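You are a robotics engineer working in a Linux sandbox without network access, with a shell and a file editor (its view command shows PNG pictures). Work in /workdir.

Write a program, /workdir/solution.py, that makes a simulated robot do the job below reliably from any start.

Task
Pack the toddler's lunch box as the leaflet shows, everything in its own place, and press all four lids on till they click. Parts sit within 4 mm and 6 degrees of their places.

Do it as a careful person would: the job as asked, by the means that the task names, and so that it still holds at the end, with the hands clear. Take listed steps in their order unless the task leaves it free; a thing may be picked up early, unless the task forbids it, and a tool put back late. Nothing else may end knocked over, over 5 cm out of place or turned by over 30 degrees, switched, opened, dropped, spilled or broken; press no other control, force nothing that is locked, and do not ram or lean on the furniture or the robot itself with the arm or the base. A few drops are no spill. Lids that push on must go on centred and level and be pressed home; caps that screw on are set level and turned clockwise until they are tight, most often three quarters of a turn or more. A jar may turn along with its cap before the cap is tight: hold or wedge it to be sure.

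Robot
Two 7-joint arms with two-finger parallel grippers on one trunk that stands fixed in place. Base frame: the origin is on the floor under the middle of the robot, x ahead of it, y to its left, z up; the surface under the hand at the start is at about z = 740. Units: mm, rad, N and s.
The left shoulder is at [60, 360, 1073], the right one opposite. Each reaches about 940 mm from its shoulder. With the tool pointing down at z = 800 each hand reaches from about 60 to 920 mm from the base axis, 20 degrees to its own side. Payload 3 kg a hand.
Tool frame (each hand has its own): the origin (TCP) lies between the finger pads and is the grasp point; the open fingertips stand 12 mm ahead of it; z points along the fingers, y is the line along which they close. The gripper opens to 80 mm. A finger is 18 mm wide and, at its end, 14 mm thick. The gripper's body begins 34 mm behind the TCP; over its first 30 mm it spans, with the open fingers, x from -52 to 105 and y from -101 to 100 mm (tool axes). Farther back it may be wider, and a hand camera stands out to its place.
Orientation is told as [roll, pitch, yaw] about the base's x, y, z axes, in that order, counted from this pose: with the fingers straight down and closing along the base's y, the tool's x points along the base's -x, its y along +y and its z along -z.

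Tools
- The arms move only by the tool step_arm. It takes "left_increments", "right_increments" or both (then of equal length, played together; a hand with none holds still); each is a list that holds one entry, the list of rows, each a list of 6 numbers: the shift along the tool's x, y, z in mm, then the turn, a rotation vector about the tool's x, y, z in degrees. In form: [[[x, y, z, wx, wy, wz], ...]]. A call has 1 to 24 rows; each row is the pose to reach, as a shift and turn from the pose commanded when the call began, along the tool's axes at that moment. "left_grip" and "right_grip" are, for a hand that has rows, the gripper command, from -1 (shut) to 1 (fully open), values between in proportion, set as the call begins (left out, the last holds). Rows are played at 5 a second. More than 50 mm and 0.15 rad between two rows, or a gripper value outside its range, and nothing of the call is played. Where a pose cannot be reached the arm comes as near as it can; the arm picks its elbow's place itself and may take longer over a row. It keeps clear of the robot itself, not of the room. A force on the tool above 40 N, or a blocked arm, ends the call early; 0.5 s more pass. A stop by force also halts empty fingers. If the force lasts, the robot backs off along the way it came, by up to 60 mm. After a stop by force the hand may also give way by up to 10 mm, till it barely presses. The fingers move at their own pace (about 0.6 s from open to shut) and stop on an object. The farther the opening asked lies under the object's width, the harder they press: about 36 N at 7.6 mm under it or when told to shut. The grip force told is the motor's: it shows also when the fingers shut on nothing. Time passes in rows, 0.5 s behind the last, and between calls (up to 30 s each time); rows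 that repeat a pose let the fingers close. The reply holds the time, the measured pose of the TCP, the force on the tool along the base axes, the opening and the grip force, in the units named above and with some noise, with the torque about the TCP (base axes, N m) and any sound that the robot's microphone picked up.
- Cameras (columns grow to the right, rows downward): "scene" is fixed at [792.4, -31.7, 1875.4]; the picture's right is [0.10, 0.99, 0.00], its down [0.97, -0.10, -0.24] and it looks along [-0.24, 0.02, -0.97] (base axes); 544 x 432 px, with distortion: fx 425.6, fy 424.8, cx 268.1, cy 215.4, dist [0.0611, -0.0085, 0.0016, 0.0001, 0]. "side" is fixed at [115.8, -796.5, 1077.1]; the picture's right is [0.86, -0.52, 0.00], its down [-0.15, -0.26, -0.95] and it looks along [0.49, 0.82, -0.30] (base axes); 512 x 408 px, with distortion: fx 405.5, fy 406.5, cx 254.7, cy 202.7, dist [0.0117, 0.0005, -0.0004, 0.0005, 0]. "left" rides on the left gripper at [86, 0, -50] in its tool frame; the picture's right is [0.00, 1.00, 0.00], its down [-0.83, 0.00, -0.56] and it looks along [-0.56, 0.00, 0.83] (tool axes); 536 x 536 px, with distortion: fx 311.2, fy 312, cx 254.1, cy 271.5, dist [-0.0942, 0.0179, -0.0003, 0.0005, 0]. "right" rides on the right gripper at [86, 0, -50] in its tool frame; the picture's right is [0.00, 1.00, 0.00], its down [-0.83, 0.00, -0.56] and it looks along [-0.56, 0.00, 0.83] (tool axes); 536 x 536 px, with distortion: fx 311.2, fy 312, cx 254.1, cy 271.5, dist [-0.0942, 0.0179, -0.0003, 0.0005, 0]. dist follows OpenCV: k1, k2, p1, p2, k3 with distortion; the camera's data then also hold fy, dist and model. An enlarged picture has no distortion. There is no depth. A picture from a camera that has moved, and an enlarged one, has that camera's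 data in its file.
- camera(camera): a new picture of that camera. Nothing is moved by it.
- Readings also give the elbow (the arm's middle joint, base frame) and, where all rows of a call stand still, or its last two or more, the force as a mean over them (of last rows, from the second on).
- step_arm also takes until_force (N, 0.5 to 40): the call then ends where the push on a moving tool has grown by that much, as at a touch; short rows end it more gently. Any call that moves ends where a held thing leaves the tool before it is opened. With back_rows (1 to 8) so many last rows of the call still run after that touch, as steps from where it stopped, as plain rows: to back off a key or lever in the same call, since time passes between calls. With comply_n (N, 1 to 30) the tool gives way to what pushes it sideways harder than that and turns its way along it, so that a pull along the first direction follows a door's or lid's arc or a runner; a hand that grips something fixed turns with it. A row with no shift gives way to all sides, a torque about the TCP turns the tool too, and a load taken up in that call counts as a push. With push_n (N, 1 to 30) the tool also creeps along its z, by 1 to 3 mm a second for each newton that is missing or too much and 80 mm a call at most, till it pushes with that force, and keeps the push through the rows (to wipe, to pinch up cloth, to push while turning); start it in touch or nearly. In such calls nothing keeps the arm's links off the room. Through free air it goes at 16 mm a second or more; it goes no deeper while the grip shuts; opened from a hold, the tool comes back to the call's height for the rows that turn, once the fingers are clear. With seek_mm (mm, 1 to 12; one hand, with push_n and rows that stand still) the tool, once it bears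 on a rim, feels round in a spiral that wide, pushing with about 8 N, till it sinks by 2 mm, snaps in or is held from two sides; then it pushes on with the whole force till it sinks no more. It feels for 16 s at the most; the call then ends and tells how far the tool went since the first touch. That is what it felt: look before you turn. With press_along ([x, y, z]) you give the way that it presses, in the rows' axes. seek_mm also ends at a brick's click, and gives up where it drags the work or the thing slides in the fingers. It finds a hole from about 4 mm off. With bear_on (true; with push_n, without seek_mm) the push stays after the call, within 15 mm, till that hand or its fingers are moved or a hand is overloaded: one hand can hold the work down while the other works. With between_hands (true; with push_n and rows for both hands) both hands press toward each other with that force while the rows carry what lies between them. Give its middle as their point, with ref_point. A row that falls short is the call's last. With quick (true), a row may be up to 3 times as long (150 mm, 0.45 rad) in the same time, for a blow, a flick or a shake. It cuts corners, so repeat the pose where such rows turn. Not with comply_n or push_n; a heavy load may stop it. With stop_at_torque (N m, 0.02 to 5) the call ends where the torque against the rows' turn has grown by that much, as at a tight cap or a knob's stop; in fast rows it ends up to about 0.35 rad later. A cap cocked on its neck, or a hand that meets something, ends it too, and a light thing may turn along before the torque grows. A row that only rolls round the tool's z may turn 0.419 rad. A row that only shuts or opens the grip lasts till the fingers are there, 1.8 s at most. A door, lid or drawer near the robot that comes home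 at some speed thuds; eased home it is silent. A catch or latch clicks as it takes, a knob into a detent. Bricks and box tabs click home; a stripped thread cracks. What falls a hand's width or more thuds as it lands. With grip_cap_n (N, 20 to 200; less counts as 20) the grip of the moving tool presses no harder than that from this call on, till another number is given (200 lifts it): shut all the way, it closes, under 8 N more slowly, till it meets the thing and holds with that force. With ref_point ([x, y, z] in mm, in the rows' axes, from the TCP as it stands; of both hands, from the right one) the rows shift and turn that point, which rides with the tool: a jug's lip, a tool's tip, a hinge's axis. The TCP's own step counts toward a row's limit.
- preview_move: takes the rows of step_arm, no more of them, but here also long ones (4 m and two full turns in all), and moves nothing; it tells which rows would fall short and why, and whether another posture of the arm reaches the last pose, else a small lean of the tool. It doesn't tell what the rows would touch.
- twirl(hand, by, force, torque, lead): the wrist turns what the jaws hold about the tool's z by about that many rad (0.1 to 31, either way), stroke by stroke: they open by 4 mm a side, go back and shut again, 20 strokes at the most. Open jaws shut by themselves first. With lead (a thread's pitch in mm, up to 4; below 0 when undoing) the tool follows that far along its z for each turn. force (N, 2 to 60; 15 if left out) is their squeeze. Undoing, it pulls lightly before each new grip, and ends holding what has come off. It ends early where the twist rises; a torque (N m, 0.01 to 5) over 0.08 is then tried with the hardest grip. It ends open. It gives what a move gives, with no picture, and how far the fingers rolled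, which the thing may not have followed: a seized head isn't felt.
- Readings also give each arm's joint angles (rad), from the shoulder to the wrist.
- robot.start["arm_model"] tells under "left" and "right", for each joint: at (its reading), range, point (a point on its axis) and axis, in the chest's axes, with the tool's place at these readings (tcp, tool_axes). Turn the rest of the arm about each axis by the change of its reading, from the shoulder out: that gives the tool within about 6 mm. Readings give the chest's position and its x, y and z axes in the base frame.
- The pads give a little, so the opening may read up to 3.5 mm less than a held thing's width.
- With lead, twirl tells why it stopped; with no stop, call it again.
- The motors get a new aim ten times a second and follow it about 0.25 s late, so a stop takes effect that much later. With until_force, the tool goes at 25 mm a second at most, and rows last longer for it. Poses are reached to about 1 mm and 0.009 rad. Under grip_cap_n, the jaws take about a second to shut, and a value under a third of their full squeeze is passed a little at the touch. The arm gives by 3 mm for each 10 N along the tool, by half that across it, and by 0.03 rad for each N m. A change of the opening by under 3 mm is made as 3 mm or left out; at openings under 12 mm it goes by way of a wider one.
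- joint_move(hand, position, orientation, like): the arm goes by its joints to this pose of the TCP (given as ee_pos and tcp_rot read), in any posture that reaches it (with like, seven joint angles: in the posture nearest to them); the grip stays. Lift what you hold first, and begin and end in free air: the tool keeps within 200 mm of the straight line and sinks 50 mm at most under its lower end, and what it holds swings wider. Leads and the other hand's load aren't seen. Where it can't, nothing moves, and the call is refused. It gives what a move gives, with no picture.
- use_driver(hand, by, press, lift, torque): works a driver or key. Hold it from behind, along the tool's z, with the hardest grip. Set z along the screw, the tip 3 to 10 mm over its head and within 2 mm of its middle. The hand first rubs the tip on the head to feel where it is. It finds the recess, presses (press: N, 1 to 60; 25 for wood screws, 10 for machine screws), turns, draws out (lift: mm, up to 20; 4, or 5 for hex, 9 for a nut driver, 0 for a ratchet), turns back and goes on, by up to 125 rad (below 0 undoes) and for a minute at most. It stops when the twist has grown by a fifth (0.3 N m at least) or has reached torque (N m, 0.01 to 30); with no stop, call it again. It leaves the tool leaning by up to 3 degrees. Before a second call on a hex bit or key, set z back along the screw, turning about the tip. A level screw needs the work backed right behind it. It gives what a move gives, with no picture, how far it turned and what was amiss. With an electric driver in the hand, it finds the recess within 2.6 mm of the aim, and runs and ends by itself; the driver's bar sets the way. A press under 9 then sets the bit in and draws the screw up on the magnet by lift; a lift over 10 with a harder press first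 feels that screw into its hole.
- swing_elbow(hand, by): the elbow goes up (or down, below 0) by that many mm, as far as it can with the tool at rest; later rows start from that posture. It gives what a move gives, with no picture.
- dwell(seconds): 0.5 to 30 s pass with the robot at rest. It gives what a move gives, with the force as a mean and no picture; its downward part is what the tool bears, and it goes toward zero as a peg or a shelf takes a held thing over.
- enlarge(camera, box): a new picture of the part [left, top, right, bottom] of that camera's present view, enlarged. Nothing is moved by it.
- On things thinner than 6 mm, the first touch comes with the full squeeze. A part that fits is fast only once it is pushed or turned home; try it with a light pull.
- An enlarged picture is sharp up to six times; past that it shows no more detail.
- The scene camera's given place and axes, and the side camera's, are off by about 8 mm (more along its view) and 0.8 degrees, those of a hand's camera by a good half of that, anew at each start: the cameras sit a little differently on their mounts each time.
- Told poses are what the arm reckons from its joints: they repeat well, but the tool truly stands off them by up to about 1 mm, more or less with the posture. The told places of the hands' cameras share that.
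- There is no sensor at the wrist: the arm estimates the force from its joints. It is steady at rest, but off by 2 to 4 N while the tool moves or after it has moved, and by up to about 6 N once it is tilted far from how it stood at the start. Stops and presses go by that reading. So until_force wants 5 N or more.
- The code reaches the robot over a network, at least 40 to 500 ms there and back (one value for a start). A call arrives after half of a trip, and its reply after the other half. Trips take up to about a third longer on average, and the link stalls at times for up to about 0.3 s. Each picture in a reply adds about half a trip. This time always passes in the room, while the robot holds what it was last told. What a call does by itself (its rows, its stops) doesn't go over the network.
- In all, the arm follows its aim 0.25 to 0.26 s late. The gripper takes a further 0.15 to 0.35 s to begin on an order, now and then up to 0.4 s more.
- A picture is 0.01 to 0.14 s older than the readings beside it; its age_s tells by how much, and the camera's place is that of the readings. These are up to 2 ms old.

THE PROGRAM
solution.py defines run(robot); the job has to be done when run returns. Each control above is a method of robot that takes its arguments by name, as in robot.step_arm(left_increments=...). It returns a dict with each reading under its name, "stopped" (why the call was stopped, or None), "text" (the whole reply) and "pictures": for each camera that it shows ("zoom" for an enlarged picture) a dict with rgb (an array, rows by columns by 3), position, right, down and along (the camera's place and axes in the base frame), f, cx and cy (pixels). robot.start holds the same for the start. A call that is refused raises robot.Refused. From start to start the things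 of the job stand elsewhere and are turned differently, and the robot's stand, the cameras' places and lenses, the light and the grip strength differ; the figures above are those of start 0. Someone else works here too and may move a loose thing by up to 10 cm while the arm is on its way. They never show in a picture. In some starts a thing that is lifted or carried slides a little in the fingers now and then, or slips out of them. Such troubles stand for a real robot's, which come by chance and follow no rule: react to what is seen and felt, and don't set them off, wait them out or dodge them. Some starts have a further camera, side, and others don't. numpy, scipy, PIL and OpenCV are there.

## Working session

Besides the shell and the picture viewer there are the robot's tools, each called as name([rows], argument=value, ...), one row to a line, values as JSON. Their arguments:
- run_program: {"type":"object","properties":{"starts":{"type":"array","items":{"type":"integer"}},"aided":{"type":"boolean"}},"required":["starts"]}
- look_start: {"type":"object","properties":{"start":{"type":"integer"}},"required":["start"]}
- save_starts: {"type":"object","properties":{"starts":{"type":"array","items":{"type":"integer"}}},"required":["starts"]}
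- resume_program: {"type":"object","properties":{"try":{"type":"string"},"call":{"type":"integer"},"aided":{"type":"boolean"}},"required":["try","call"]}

Start 0 reads:
clock: 0.0
left_ee_pos: [520.0, 176.4, 1023.2]
left_tcp_rot: [0.0, 0.0, 0.0]
left_ft_force: [0.0, 0.0, 0.0]
left_moment: [0.0, 0.0, 0.0]
left_grip_width: 80.0
left_grip_force: 0.0
left_joint angles: [0.276, -0.099, 0.103, 2.316, 0.012, 0.925, 0.372]
left_elbow: [106.0, 337.9, 1396.1]
right_ee_pos: [501.1, -304.9, 1015.1]
right_tcp_rot: [0.0, 0.0, 0.0]
right_ft_force: [0.0, 0.0, 0.0]
right_moment: [0.0, 0.0, 0.0]
right_grip_width: 80.0
right_grip_force: 0.2
right_joint angles: [0.042, -0.237, 0.08, 2.487, 0.024, 0.892, 0.105]
right_elbow: [65.1, -352.9, 1399.0]
chest position: [-0.1, 0.1, 1073.2]
chest axes: [[1.0, 0.0004, 0.0], [-0.0004, 1.0, 0.0], [0.0, 0.0, 1.0]]
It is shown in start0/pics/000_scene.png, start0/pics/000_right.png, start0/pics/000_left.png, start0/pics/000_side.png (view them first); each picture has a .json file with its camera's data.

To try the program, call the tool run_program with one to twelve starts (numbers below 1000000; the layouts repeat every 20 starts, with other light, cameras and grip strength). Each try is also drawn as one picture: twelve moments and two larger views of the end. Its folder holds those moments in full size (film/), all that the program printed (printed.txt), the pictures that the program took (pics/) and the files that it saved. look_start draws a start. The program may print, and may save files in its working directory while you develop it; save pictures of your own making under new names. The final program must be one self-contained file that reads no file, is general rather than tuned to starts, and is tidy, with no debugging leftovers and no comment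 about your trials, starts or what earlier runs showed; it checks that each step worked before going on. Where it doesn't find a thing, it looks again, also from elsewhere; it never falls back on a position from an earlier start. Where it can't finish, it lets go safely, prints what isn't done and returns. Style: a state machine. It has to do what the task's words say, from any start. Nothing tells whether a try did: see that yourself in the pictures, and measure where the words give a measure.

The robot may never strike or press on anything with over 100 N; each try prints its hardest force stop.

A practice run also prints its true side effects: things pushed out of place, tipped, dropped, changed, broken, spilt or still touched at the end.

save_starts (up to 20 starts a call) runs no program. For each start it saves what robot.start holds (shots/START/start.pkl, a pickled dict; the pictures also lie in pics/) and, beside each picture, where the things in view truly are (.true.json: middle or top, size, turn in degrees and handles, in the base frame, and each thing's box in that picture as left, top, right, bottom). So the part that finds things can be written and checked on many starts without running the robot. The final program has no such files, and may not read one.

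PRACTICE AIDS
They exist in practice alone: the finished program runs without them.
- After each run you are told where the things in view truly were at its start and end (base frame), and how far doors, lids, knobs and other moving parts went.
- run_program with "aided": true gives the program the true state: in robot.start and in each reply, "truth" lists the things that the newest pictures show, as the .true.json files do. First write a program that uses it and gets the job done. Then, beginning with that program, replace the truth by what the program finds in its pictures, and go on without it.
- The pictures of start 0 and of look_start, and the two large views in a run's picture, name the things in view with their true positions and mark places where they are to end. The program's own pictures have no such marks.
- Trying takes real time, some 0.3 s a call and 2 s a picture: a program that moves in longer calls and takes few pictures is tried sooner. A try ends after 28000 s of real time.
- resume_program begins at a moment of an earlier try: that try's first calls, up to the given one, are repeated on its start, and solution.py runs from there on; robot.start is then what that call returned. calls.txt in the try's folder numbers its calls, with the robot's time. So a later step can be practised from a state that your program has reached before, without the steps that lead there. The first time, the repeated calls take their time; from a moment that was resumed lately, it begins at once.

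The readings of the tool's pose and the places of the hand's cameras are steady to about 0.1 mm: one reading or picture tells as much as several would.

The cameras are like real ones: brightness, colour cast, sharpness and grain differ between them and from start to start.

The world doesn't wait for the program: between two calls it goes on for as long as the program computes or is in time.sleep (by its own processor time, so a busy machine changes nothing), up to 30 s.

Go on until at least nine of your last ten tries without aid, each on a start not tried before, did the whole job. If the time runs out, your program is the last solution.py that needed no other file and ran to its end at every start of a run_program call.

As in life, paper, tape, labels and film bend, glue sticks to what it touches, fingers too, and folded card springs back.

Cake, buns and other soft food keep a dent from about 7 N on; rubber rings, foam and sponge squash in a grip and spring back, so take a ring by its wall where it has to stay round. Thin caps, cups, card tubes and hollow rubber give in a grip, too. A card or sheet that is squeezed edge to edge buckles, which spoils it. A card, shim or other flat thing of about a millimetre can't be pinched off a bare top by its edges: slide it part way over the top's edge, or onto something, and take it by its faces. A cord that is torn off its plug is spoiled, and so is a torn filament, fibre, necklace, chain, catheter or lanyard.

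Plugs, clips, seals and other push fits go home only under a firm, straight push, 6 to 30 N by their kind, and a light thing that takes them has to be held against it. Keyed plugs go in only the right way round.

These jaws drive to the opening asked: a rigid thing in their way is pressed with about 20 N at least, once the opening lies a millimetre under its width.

```bash
cd /workdir; ls -laR . | head -50; cat start0/pics/*.json; nproc; free -g; python3 -V; pip list 2>/dev/null
```

```text
.:
total 16
drwxr-xr-x  4 agent agent 4096 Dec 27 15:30 .
drwxr-xr-x 22 root  root  4096 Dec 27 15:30 ..
drwxr-xr-x  2 agent agent 4096 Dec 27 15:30 pics
drwxr-xr-x  3 agent agent 4096 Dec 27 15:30 start0

./pics:
total 8
drwxr-xr-x 2 agent agent 4096 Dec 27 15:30 .
drwxr-xr-x 4 agent agent 4096 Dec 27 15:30 ..

./start0:
total 12
drwxr-xr-x 3 agent agent 4096 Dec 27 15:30 .
drwxr-xr-x 4 agent agent 4096 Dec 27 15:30 ..
drwxr-xr-x 2 agent agent 4096 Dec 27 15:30 pics

./start0/pics:
total 1380
drwxr-xr-x 2 agent agent   4096 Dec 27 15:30 .
drwxr-xr-x 3 agent agent   4096 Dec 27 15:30 ..
-rw-r--r-- 1 agent agent    272 Jan  1  1970 000_left.json
-rw-r--r-- 1 agent agent 406167 Jan  1  1970 000_left.png
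-rw-r--r-- 1 agent agent    272 Jan  1  1970 000_right.json
-rw-r--r-- 1 agent agent 351775 Jan  1  1970 000_right.png
-rw-r--r-- 1 agent agent    273 Jan  1  1970 000_scene.json
-rw-r--r-- 1 agent agent 320152 Jan  1  1970 000_scene.png
-rw-r--r-- 1 agent agent    274 Jan  1  1970 000_side.json
-rw-r--r-- 1 agent agent 301349 Jan  1  1970 000_side.png
{"position": [434.4, 176.9, 1072.9], "right": [-0.0017, 1.0, 0.0003], "down": [0.8259, 0.0013, 0.5638], "along": [0.5638, 0.0012, -0.8259], "f": 311.2, "cx": 254.1, "cy": 271.5, "fy": 312.0, "dist": [-0.0942, 0.0179, -0.0003, 0.0005, 0], "model": "radial", "age_s": 0.093}{"position": [415.4, -305.2, 1065.2], "right": [-0.0016, 1.0, 0.0005], "down": [0.8262, 0.001, 0.5634], "along": [0.5634, 0.0013, -0.8262], "f": 311.2, "cx": 254.1, "cy": 271.5, "fy": 312.0, "dist": [-0.0942, 0.0179, -0.0003, 0.0005, 0], "model": "radial", "age_s": 0.106}{"position": [792.4, -31.7, 1875.4], "right": [0.1046, 0.9945, 0.0], "down": [0.9662, -0.1016, -0.2369], "along": [-0.2356, 0.0248, -0.9715], "f": 425.6, "cx": 268.1, "cy": 215.4, "fy": 424.8, "dist": [0.0611, -0.0085, 0.0016, 0.0001, 0], "model": "radial", "age_s": 0.103}{"position": [115.8, -796.5, 1077.1], "right": [0.8558, -0.5174, 0.0], "down": [-0.155, -0.2564, -0.9541], "along": [0.4936, 0.8165, -0.2996], "f": 405.5, "cx": 254.7, "cy": 202.7, "fy": 406.5, "dist": [0.0117, 0.0005, -0.0004, 0.0005, 0], "model": "radial", "age_s": 0.093}2
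               total        used        free      shared  buff/cache   available
Mem:               3           0           3           0           0           3
Swap:              0           0           0
Python 3.13.15
```

View /workdir/start0/pics/000_scene.png

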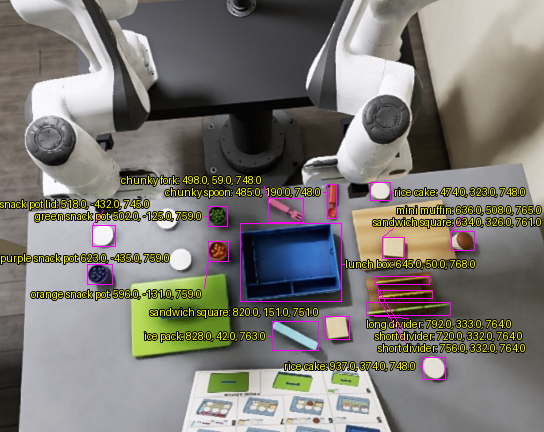

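View /workdir/start0/pics/000_right.png

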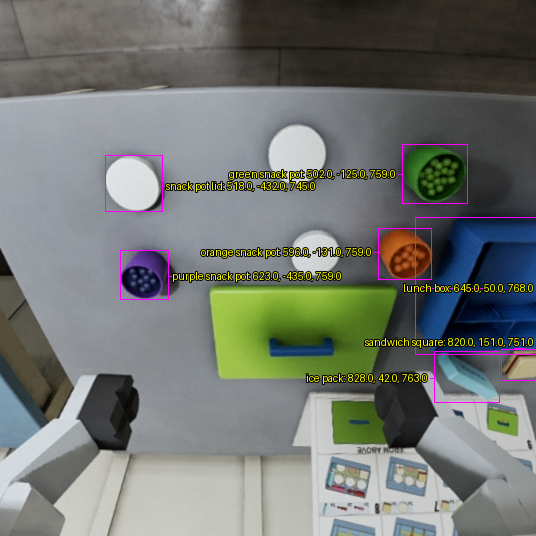

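View /workdir/start0/pics/000_left.png

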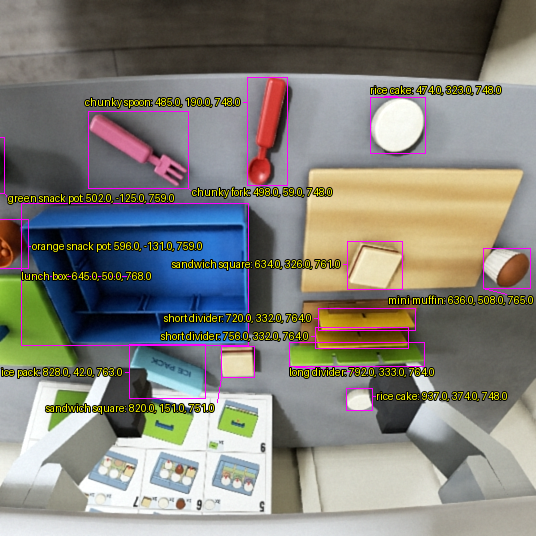

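View /workdir/start0/pics/000_side.png

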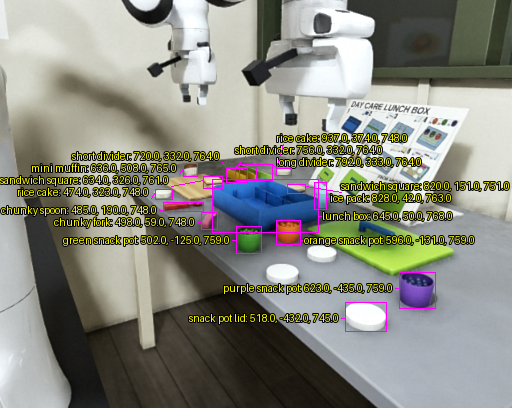

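save_starts(starts=[0,1,2,3,4,5,6,7,8,9,10,11,12,13,14,15,16,17,18,19])

```text
shots/0: start.pkl, pics/000_scene.true.json, pics/000_right.true.json, pics/000_left.true.json, pics/000_side.true.json
shots/1: start.pkl, pics/000_scene.true.json, pics/000_right.true.json, pics/000_left.true.json, pics/000_side.true.json
shots/2: start.pkl, pics/000_scene.true.json, pics/000_right.true.json, pics/000_left.true.json, pics/000_side.true.json
shots/3: start.pkl, pics/000_scene.true.json, pics/000_right.true.json, pics/000_left.true.json, pics/000_side.true.json
shots/4: start.pkl, pics/000_scene.true.json, pics/000_right.true.json, pics/000_left.true.json, pics/000_side.true.json
shots/5: start.pkl, pics/000_scene.true.json, pics/000_right.true.json, pics/000_left.true.json, pics/000_side.true.json
shots/6: start.pkl, pics/000_scene.true.json, pics/000_right.true.json, pics/000_left.true.json, pics/000_side.true.json
shots/7: start.pkl, pics/000_scene.true.json, pics/000_right.true.json, pics/000_left.true.json, pics/000_side.true.json
shots/8: start.pkl, pics/000_scene.true.json, pics/000_right.true.json, pics/000_left.true.json, pics/000_side.true.json
shots/9: start.pkl, pics/000_scene.true.json, pics/000_right.true.json, pics/000_left.true.json, pics/000_side.true.json
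shots/10: start.pkl, pics/000_scene.true.json, pics/000_right.true.json, pics/000_left.true.json, pics/000_side.true.json
shots/11: start.pkl, pics/000_scene.true.json, pics/000_right.true.json, pics/000_left.true.json, pics/000_side.true.json
shots/12: start.pkl, pics/000_scene.true.json, pics/000_right.true.json, pics/000_left.true.json, pics/000_side.true.json
shots/13: start.pkl, pics/000_scene.true.json, pics/000_right.true.json, pics/000_left.true.json, pics/000_side.true.json
shots/14: start.pkl, pics/000_scene.true.json, pics/000_right.true.json, pics/000_left.true.json, pics/000_side.true.json
shots/15: start.pkl, pics/000_scene.true.json, pics/000_right.true.json, pics/000_left.true.json, pics/000_side.true.json
shots/16: start.pkl, pics/000_scene.true.json, pics/000_right.true.json, pics/000_left.true.json, pics/000_side.true.json
shots/17: start.pkl, pics/000_scene.true.json, pics/000_right.true.json, pics/000_left.true.json, pics/000_side.true.json
shots/18: start.pkl, pics/000_scene.true.json, pics/000_right.true.json, pics/000_left.true.json, pics/000_side.true.json
shots/19: start.pkl, pics/000_scene.true.json, pics/000_right.true.json, pics/000_left.true.json, pics/000_side.true.json
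```

```bash
cd /workdir; ls shots shots/0 shots/0/pics; cat shots/0/pics/*scene.true.json; python3 -c "
import numpy, scipy, cv2, PIL; print(numpy.__version__, scipy.__version__, cv2.__version__, PIL.__version__)"
```

```text
shots:
0
1
10
11
12
13
14
15
16
17
18
19
2
3
4
5
6
7
8
9

shots/0:
pics
start.pkl

shots/0/pics:
000_left.json
000_left.png
000_left.true.json
000_right.json
000_right.png
000_right.true.json
000_scene.json
000_scene.png
000_scene.true.json
000_side.json
000_side.png
000_side.true.json
{"time_s": 0.0, "things": [{"name": "lunch box", "centre": [645.0, 50.0, 768.0], "size": [238.0, 172.0, 56.0], "yaw": -90.0, "tilt": 0, "foot_top_z": [740.0, 796.0], "box": [240, 223, 341, 301]}, {"name": "long divider", "centre": [792.0, 333.0, 764.0], "size": [201.0, 4.0, 36.0], "yaw": -90.0, "tilt": 0, "foot_top_z": [746.0, 782.0], "box": [366, 302, 450, 315]}, {"name": "short divider", "centre": [720.0, 332.0, 764.0], "size": [128.0, 4.0, 36.0], "yaw": -90.0, "tilt": 0, "foot_top_z": [746.0, 782.0], "box": [375, 276, 429, 284]}, {"name": "short divider", "centre": [756.0, 332.0, 764.0], "size": [128.0, 4.0, 36.0], "yaw": -90.0, "tilt": 0, "foot_top_z": [746.0, 782.0], "box": [378, 290, 432, 298]}, {"name": "purple snack pot", "centre": [623.0, -435.0, 759.0], "size": [50.0, 50.0, 38.0], "yaw": -27.0, "tilt": 0, "foot_top_z": [740.0, 778.0], "box": [87, 264, 112, 284]}, {"name": "green snack pot", "centre": [502.0, -125.0, 759.0], "size": [50.0, 50.0, 38.0], "yaw": -134.0, "tilt": 0, "foot_top_z": [740.0, 778.0], "box": [208, 206, 227, 226]}, {"name": "orange snack pot", "centre": [596.0, -131.0, 759.0], "size": [50.0, 50.0, 38.0], "yaw": 84.0, "tilt": 0, "foot_top_z": [740.0, 778.0], "box": [208, 241, 228, 261]}, {"name": "sandwich square", "centre": [634.0, 326.0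, 761.0], "size": [50.0, 50.0, 22.0], "yaw": 79.0, "tilt": 0, "foot_top_z": [750.0, 772.0], "box": [382, 237, 404, 258]}, {"name": "rice cake", "centre": [474.0, 323.0, 748.0], "size": [50.0, 50.0, 16.0], "yaw": 4.0, "tilt": 0, "foot_top_z": [740.0, 756.0], "box": [370, 182, 390, 200]}, {"name": "sandwich square", "centre": [820.0, 151.0, 751.0], "size": [50.0, 50.0, 22.0], "yaw": -89.0, "tilt": 0, "foot_top_z": [740.0, 762.0], "box": [325, 316, 349, 339]}, {"name": "rice cake", "centre": [937.0, 374.0, 748.0], "size": [50.0, 50.0, 16.0], "yaw": -171.0, "tilt": 0, "foot_top_z": [740.0, 756.0], "box": [422, 357, 445, 379]}, {"name": "mini muffin", "centre": [636.0, 508.0, 765.0], "size": [50.0, 50.0, 41.0], "yaw": 100.0, "tilt": 20, "foot_top_z": [736.0, 794.0], "box": [451, 231, 474, 250]}, {"name": "ice pack", "centre": [828.0, 42.0, 763.0], "size": [118.0, 20.0, 46.0], "yaw": 57.0, "tilt": 0, "foot_top_z": [740.0, 786.0], "box": [272, 321, 318, 350]}, {"name": "chunky spoon", "centre": [485.0, 190.0, 748.0], "size": [105.0, 23.0, 16.0], "yaw": -11.0, "tilt": 0, "foot_top_z": [740.0, 756.0], "box": [327, 184, 336, 218]}, {"name": "chunky fork", "centre": [498.0, 59.0, 748.0], "size": [104.0, 22.0, 16.0], "yaw": 54.0, "tilt": 0, "foot_top_z": [740.0, 756.0], "box": [268, 198, 303, 222]}, {"name": "snack pot lid", "centre": [518.0, -432.0, 745.0], "size": [57.0, 57.0, 11.0], "yaw": -78.0, "tilt": 0, "foot_top_z": [740.0, 751.0], "box": [92, 225, 115, 246]}]}2.3.5 1.16.1 4.12.0 12.3.0
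```

```bash
cd /workdir; cat > m.py <<'E'
import sys,cv2,numpy as np
def montage(files,out,cols=3,scale=1.0):
    ims=[cv2.imread(f) if isinstance(f,str) else f for f in files]
    h=max(i.shape[0] for i in ims); w=max(i.shape[1] for i in ims)
    rows=(len(ims)+cols-1)//cols
    M=np.zeros((rows*h,cols*w,3),np.uint8)
    for k,i in enumerate(ims):
        r,c=divmod(k,cols); M[r*h:r*h+i.shape[0],c*w:c*w+i.shape[1]]=i
    if scale!=1: M=cv2.resize(M,None,fx=scale,fy=scale,interpolation=cv2.INTER_AREA if scale<1 else cv2.INTER_CUBIC)
    cv2.imwrite(out,M)
if __name__=='__main__':
    montage(sys.argv[4:],sys.argv[1],int(sys.argv[2]),float(sys.argv[3]))
E
python3 m.py a.png 3 1 shots/{0,1,2,3,4,5,6,7,8}/pics/000_scene.png; python3 m.py b.png 4 0.9 shots/{9,10,11,12,13,14,15,16,17,18,19}/pics/000_scene.png
python3 -c "
import pickle
s=pickle.load(open('shots/0/start.pkl','rb'))
for k,v in s.items():
    if k=='pictures':
        for c,p in v.items(): print(c,{a:(b if a!='rgb' else b.shape) for a,b in p.items()})
    else: print(k,v)
"
```

```text
stopped None
text clock: 0.0
left_ee_pos: [520.0, 176.4, 1023.2]
left_tcp_rot: [0.0, 0.0, 0.0]
left_ft_force: [0.0, 0.0, 0.0]
left_moment: [0.0, 0.0, 0.0]
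left_grip_width: 80.0
left_grip_force: 0.0
left_joint angles: [0.276, -0.099, 0.103, 2.316, 0.012, 0.925, 0.372]
left_elbow: [106.0, 337.9, 1396.1]
right_ee_pos: [501.1, -304.9, 1015.1]
right_tcp_rot: [0.0, 0.0, 0.0]
right_ft_force: [0.0, 0.0, 0.0]
right_moment: [0.0, 0.0, 0.0]
right_grip_width: 80.0
right_grip_force: 0.2
right_joint angles: [0.042, -0.237, 0.08, 2.487, 0.024, 0.892, 0.105]
right_elbow: [65.1, -352.9, 1399.0]
chest position: [-0.1, 0.1, 1073.2]
chest axes: [[1.0, 0.0004, 0.0], [-0.0004, 1.0, 0.0], [0.0, 0.0, 1.0]]
clock 0.0
left_ee_pos [520.0, 176.4, 1023.2]
left_tcp_rot [0.0, 0.0, 0.0]
left_ft_force [0.0, 0.0, 0.0]
left_moment [0.0, 0.0, 0.0]
left_grip_width 80.0
left_grip_force 0.0
left_joint angles [0.276, -0.099, 0.103, 2.316, 0.012, 0.925, 0.372]
left_elbow [106.0, 337.9, 1396.1]
right_ee_pos [501.1, -304.9, 1015.1]
right_tcp_rot [0.0, 0.0, 0.0]
right_ft_force [0.0, 0.0, 0.0]
right_moment [0.0, 0.0, 0.0]
right_grip_width 80.0
right_grip_force 0.2
right_joint angles [0.042, -0.237, 0.08, 2.487, 0.024, 0.892, 0.105]
right_elbow [65.1, -352.9, 1399.0]
chest position [-0.1, 0.1, 1073.2]
chest axes [[1.0, 0.0004, 0.0], [-0.0004, 1.0, 0.0], [0.0, 0.0, 1.0]]
scene {'position': array([ 792.4,  -31.7, 1875.4]), 'right': array([0.1046, 0.9945, 0.    ]), 'down': array([ 0.9662, -0.1016, -0.2369]), 'along': array([-0.2356,  0.0248, -0.9715]), 'f': 425.6, 'cx': 268.1, 'cy': 215.4, 'fy': 424.8, 'dist': array([ 0.0611, -0.0085,  0.0016,  0.0001,  0.    ]), 'model': 'radial', 'age_s': 0.103, 'rgb': (432, 544, 3)}
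right {'position': array([ 415.4, -305.2, 1065.2]), 'right': array([-1.6e-03,  1.0e+00,  5.0e-04]), 'down': array([0.8262, 0.001 , 0.5634]), 'along': array([ 0.5634,  0.0013, -0.8262]), 'f': 311.2, 'cx': 254.1, 'cy': 271.5, 'fy': 312.0, 'dist': array([-0.0942,  0.0179, -0.0003,  0.0005,  0.    ]), 'model': 'radial', 'age_s': 0.106, 'rgb': (536, 536, 3)}
left {'position': array([ 434.4,  176.9, 1072.9]), 'right': array([-1.7e-03,  1.0e+00,  3.0e-04]), 'down': array([0.8259, 0.0013, 0.5638]), 'along': array([ 0.5638,  0.0012, -0.8259]), 'f': 311.2, 'cx': 254.1, 'cy': 271.5, 'fy': 312.0, 'dist': array([-0.0942,  0.0179, -0.0003,  0.0005,  0.    ]), 'model': 'radial', 'age_s': 0.093, 'rgb': (536, 536, 3)}
side {'position': array([ 115.8, -796.5, 1077.1]), 'right': array([ 0.8558, -0.5174,  0.    ]), 'down': array([-0.155 , -0.2564, -0.9541]), 'along': array([ 0.4936,  0.8165, -0.2996]), 'f': 405.5, 'cx': 254.7, 'cy': 202.7, 'fy': 406.5, 'dist': array([ 0.0117,  0.0005, -0.0004,  0.0005,  0.    ]), 'model': 'radial', 'age_s': 0.093, 'rgb': (408, 512, 3)}
arm_model {'left': {'at': [0.27559, -0.09913, 0.1035, 2.3157, 0.01257, 0.92433, 0.37141], 'range': [[-2.86234, 2.86234], [-1.72788, 1.72788], [-2.86234, 2.86234], [0.10472, 3.03687], [-2.86234, 2.86234], [-0.57596, 3.12414], [-3.64774, 2.07694]], 'point': [[60.0, 360.0, 0.0], [60.0, 360.0, 0.0], [29.9, 368.5, 314.4], [106.2, 338.1, 322.6], [437.8, 208.0, 157.2], [437.8, 208.0, 157.2], [519.9, 176.1, 50.2]], 'axis': [[0.0, 0.0, -1.0], [0.272, 0.9623, 0.0], [0.0952, -0.0269, -0.9951], [0.3696, 0.9292, 0.0102], [-0.7441, 0.2893, 0.6022], [0.3625, 0.932, 0.0001], [-0.0003, 0.0, 1.0]], 'slides': [False, False, False, False, False, False, False], 'tcp': [519.9, 176.1, -49.8], 'tool_axes': [[-1.0, -0.0004, -0.0003], [-0.0004, 1.0, 0.0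], [0.0003, 0.0, -1.0]]}, 'right': {'at': [0.04206, -0.23736, 0.08063, 2.48762, 0.02461, 0.89134, 0.10489], 'range': [[-2.86234, 2.86234], [-1.72788, 1.72788], [-2.86234, 2.86234], [0.10472, 3.03687], [-2.86234, 2.86234], [-0.57596, 3.12414], [-3.64774, 2.07694]], 'point': [[60.0, -360.0, 0.0], [60.0, -360.0, 0.0], [-14.2, -363.1, 307.1], [65.3, -353.1, 326.5], [413.6, -314.3, 149.1], [413.6, -314.3, 149.1], [501.1, -305.1, 42.1]], 'axis': [[0.0, 0.0, 1.0], [-0.042, 0.9991, 0.0], [-0.2349, -0.0099, 0.972], [-0.1202, 0.9926, -0.019], [0.7732, 0.0816, -0.6289], [-0.1048, 0.9945, 0.0001], [-0.0006, 0.0001, -1.0]], 'slides': [False, False, False, False, False, False, False], 'tcp': [501.0, -305.1, -57.9], 'tool_axes': [[-1.0, -0.0002, 0.0006], [-0.0002, 1.0, 0.0001], [-0.0006, 0.0001, -1.0]]}}
```

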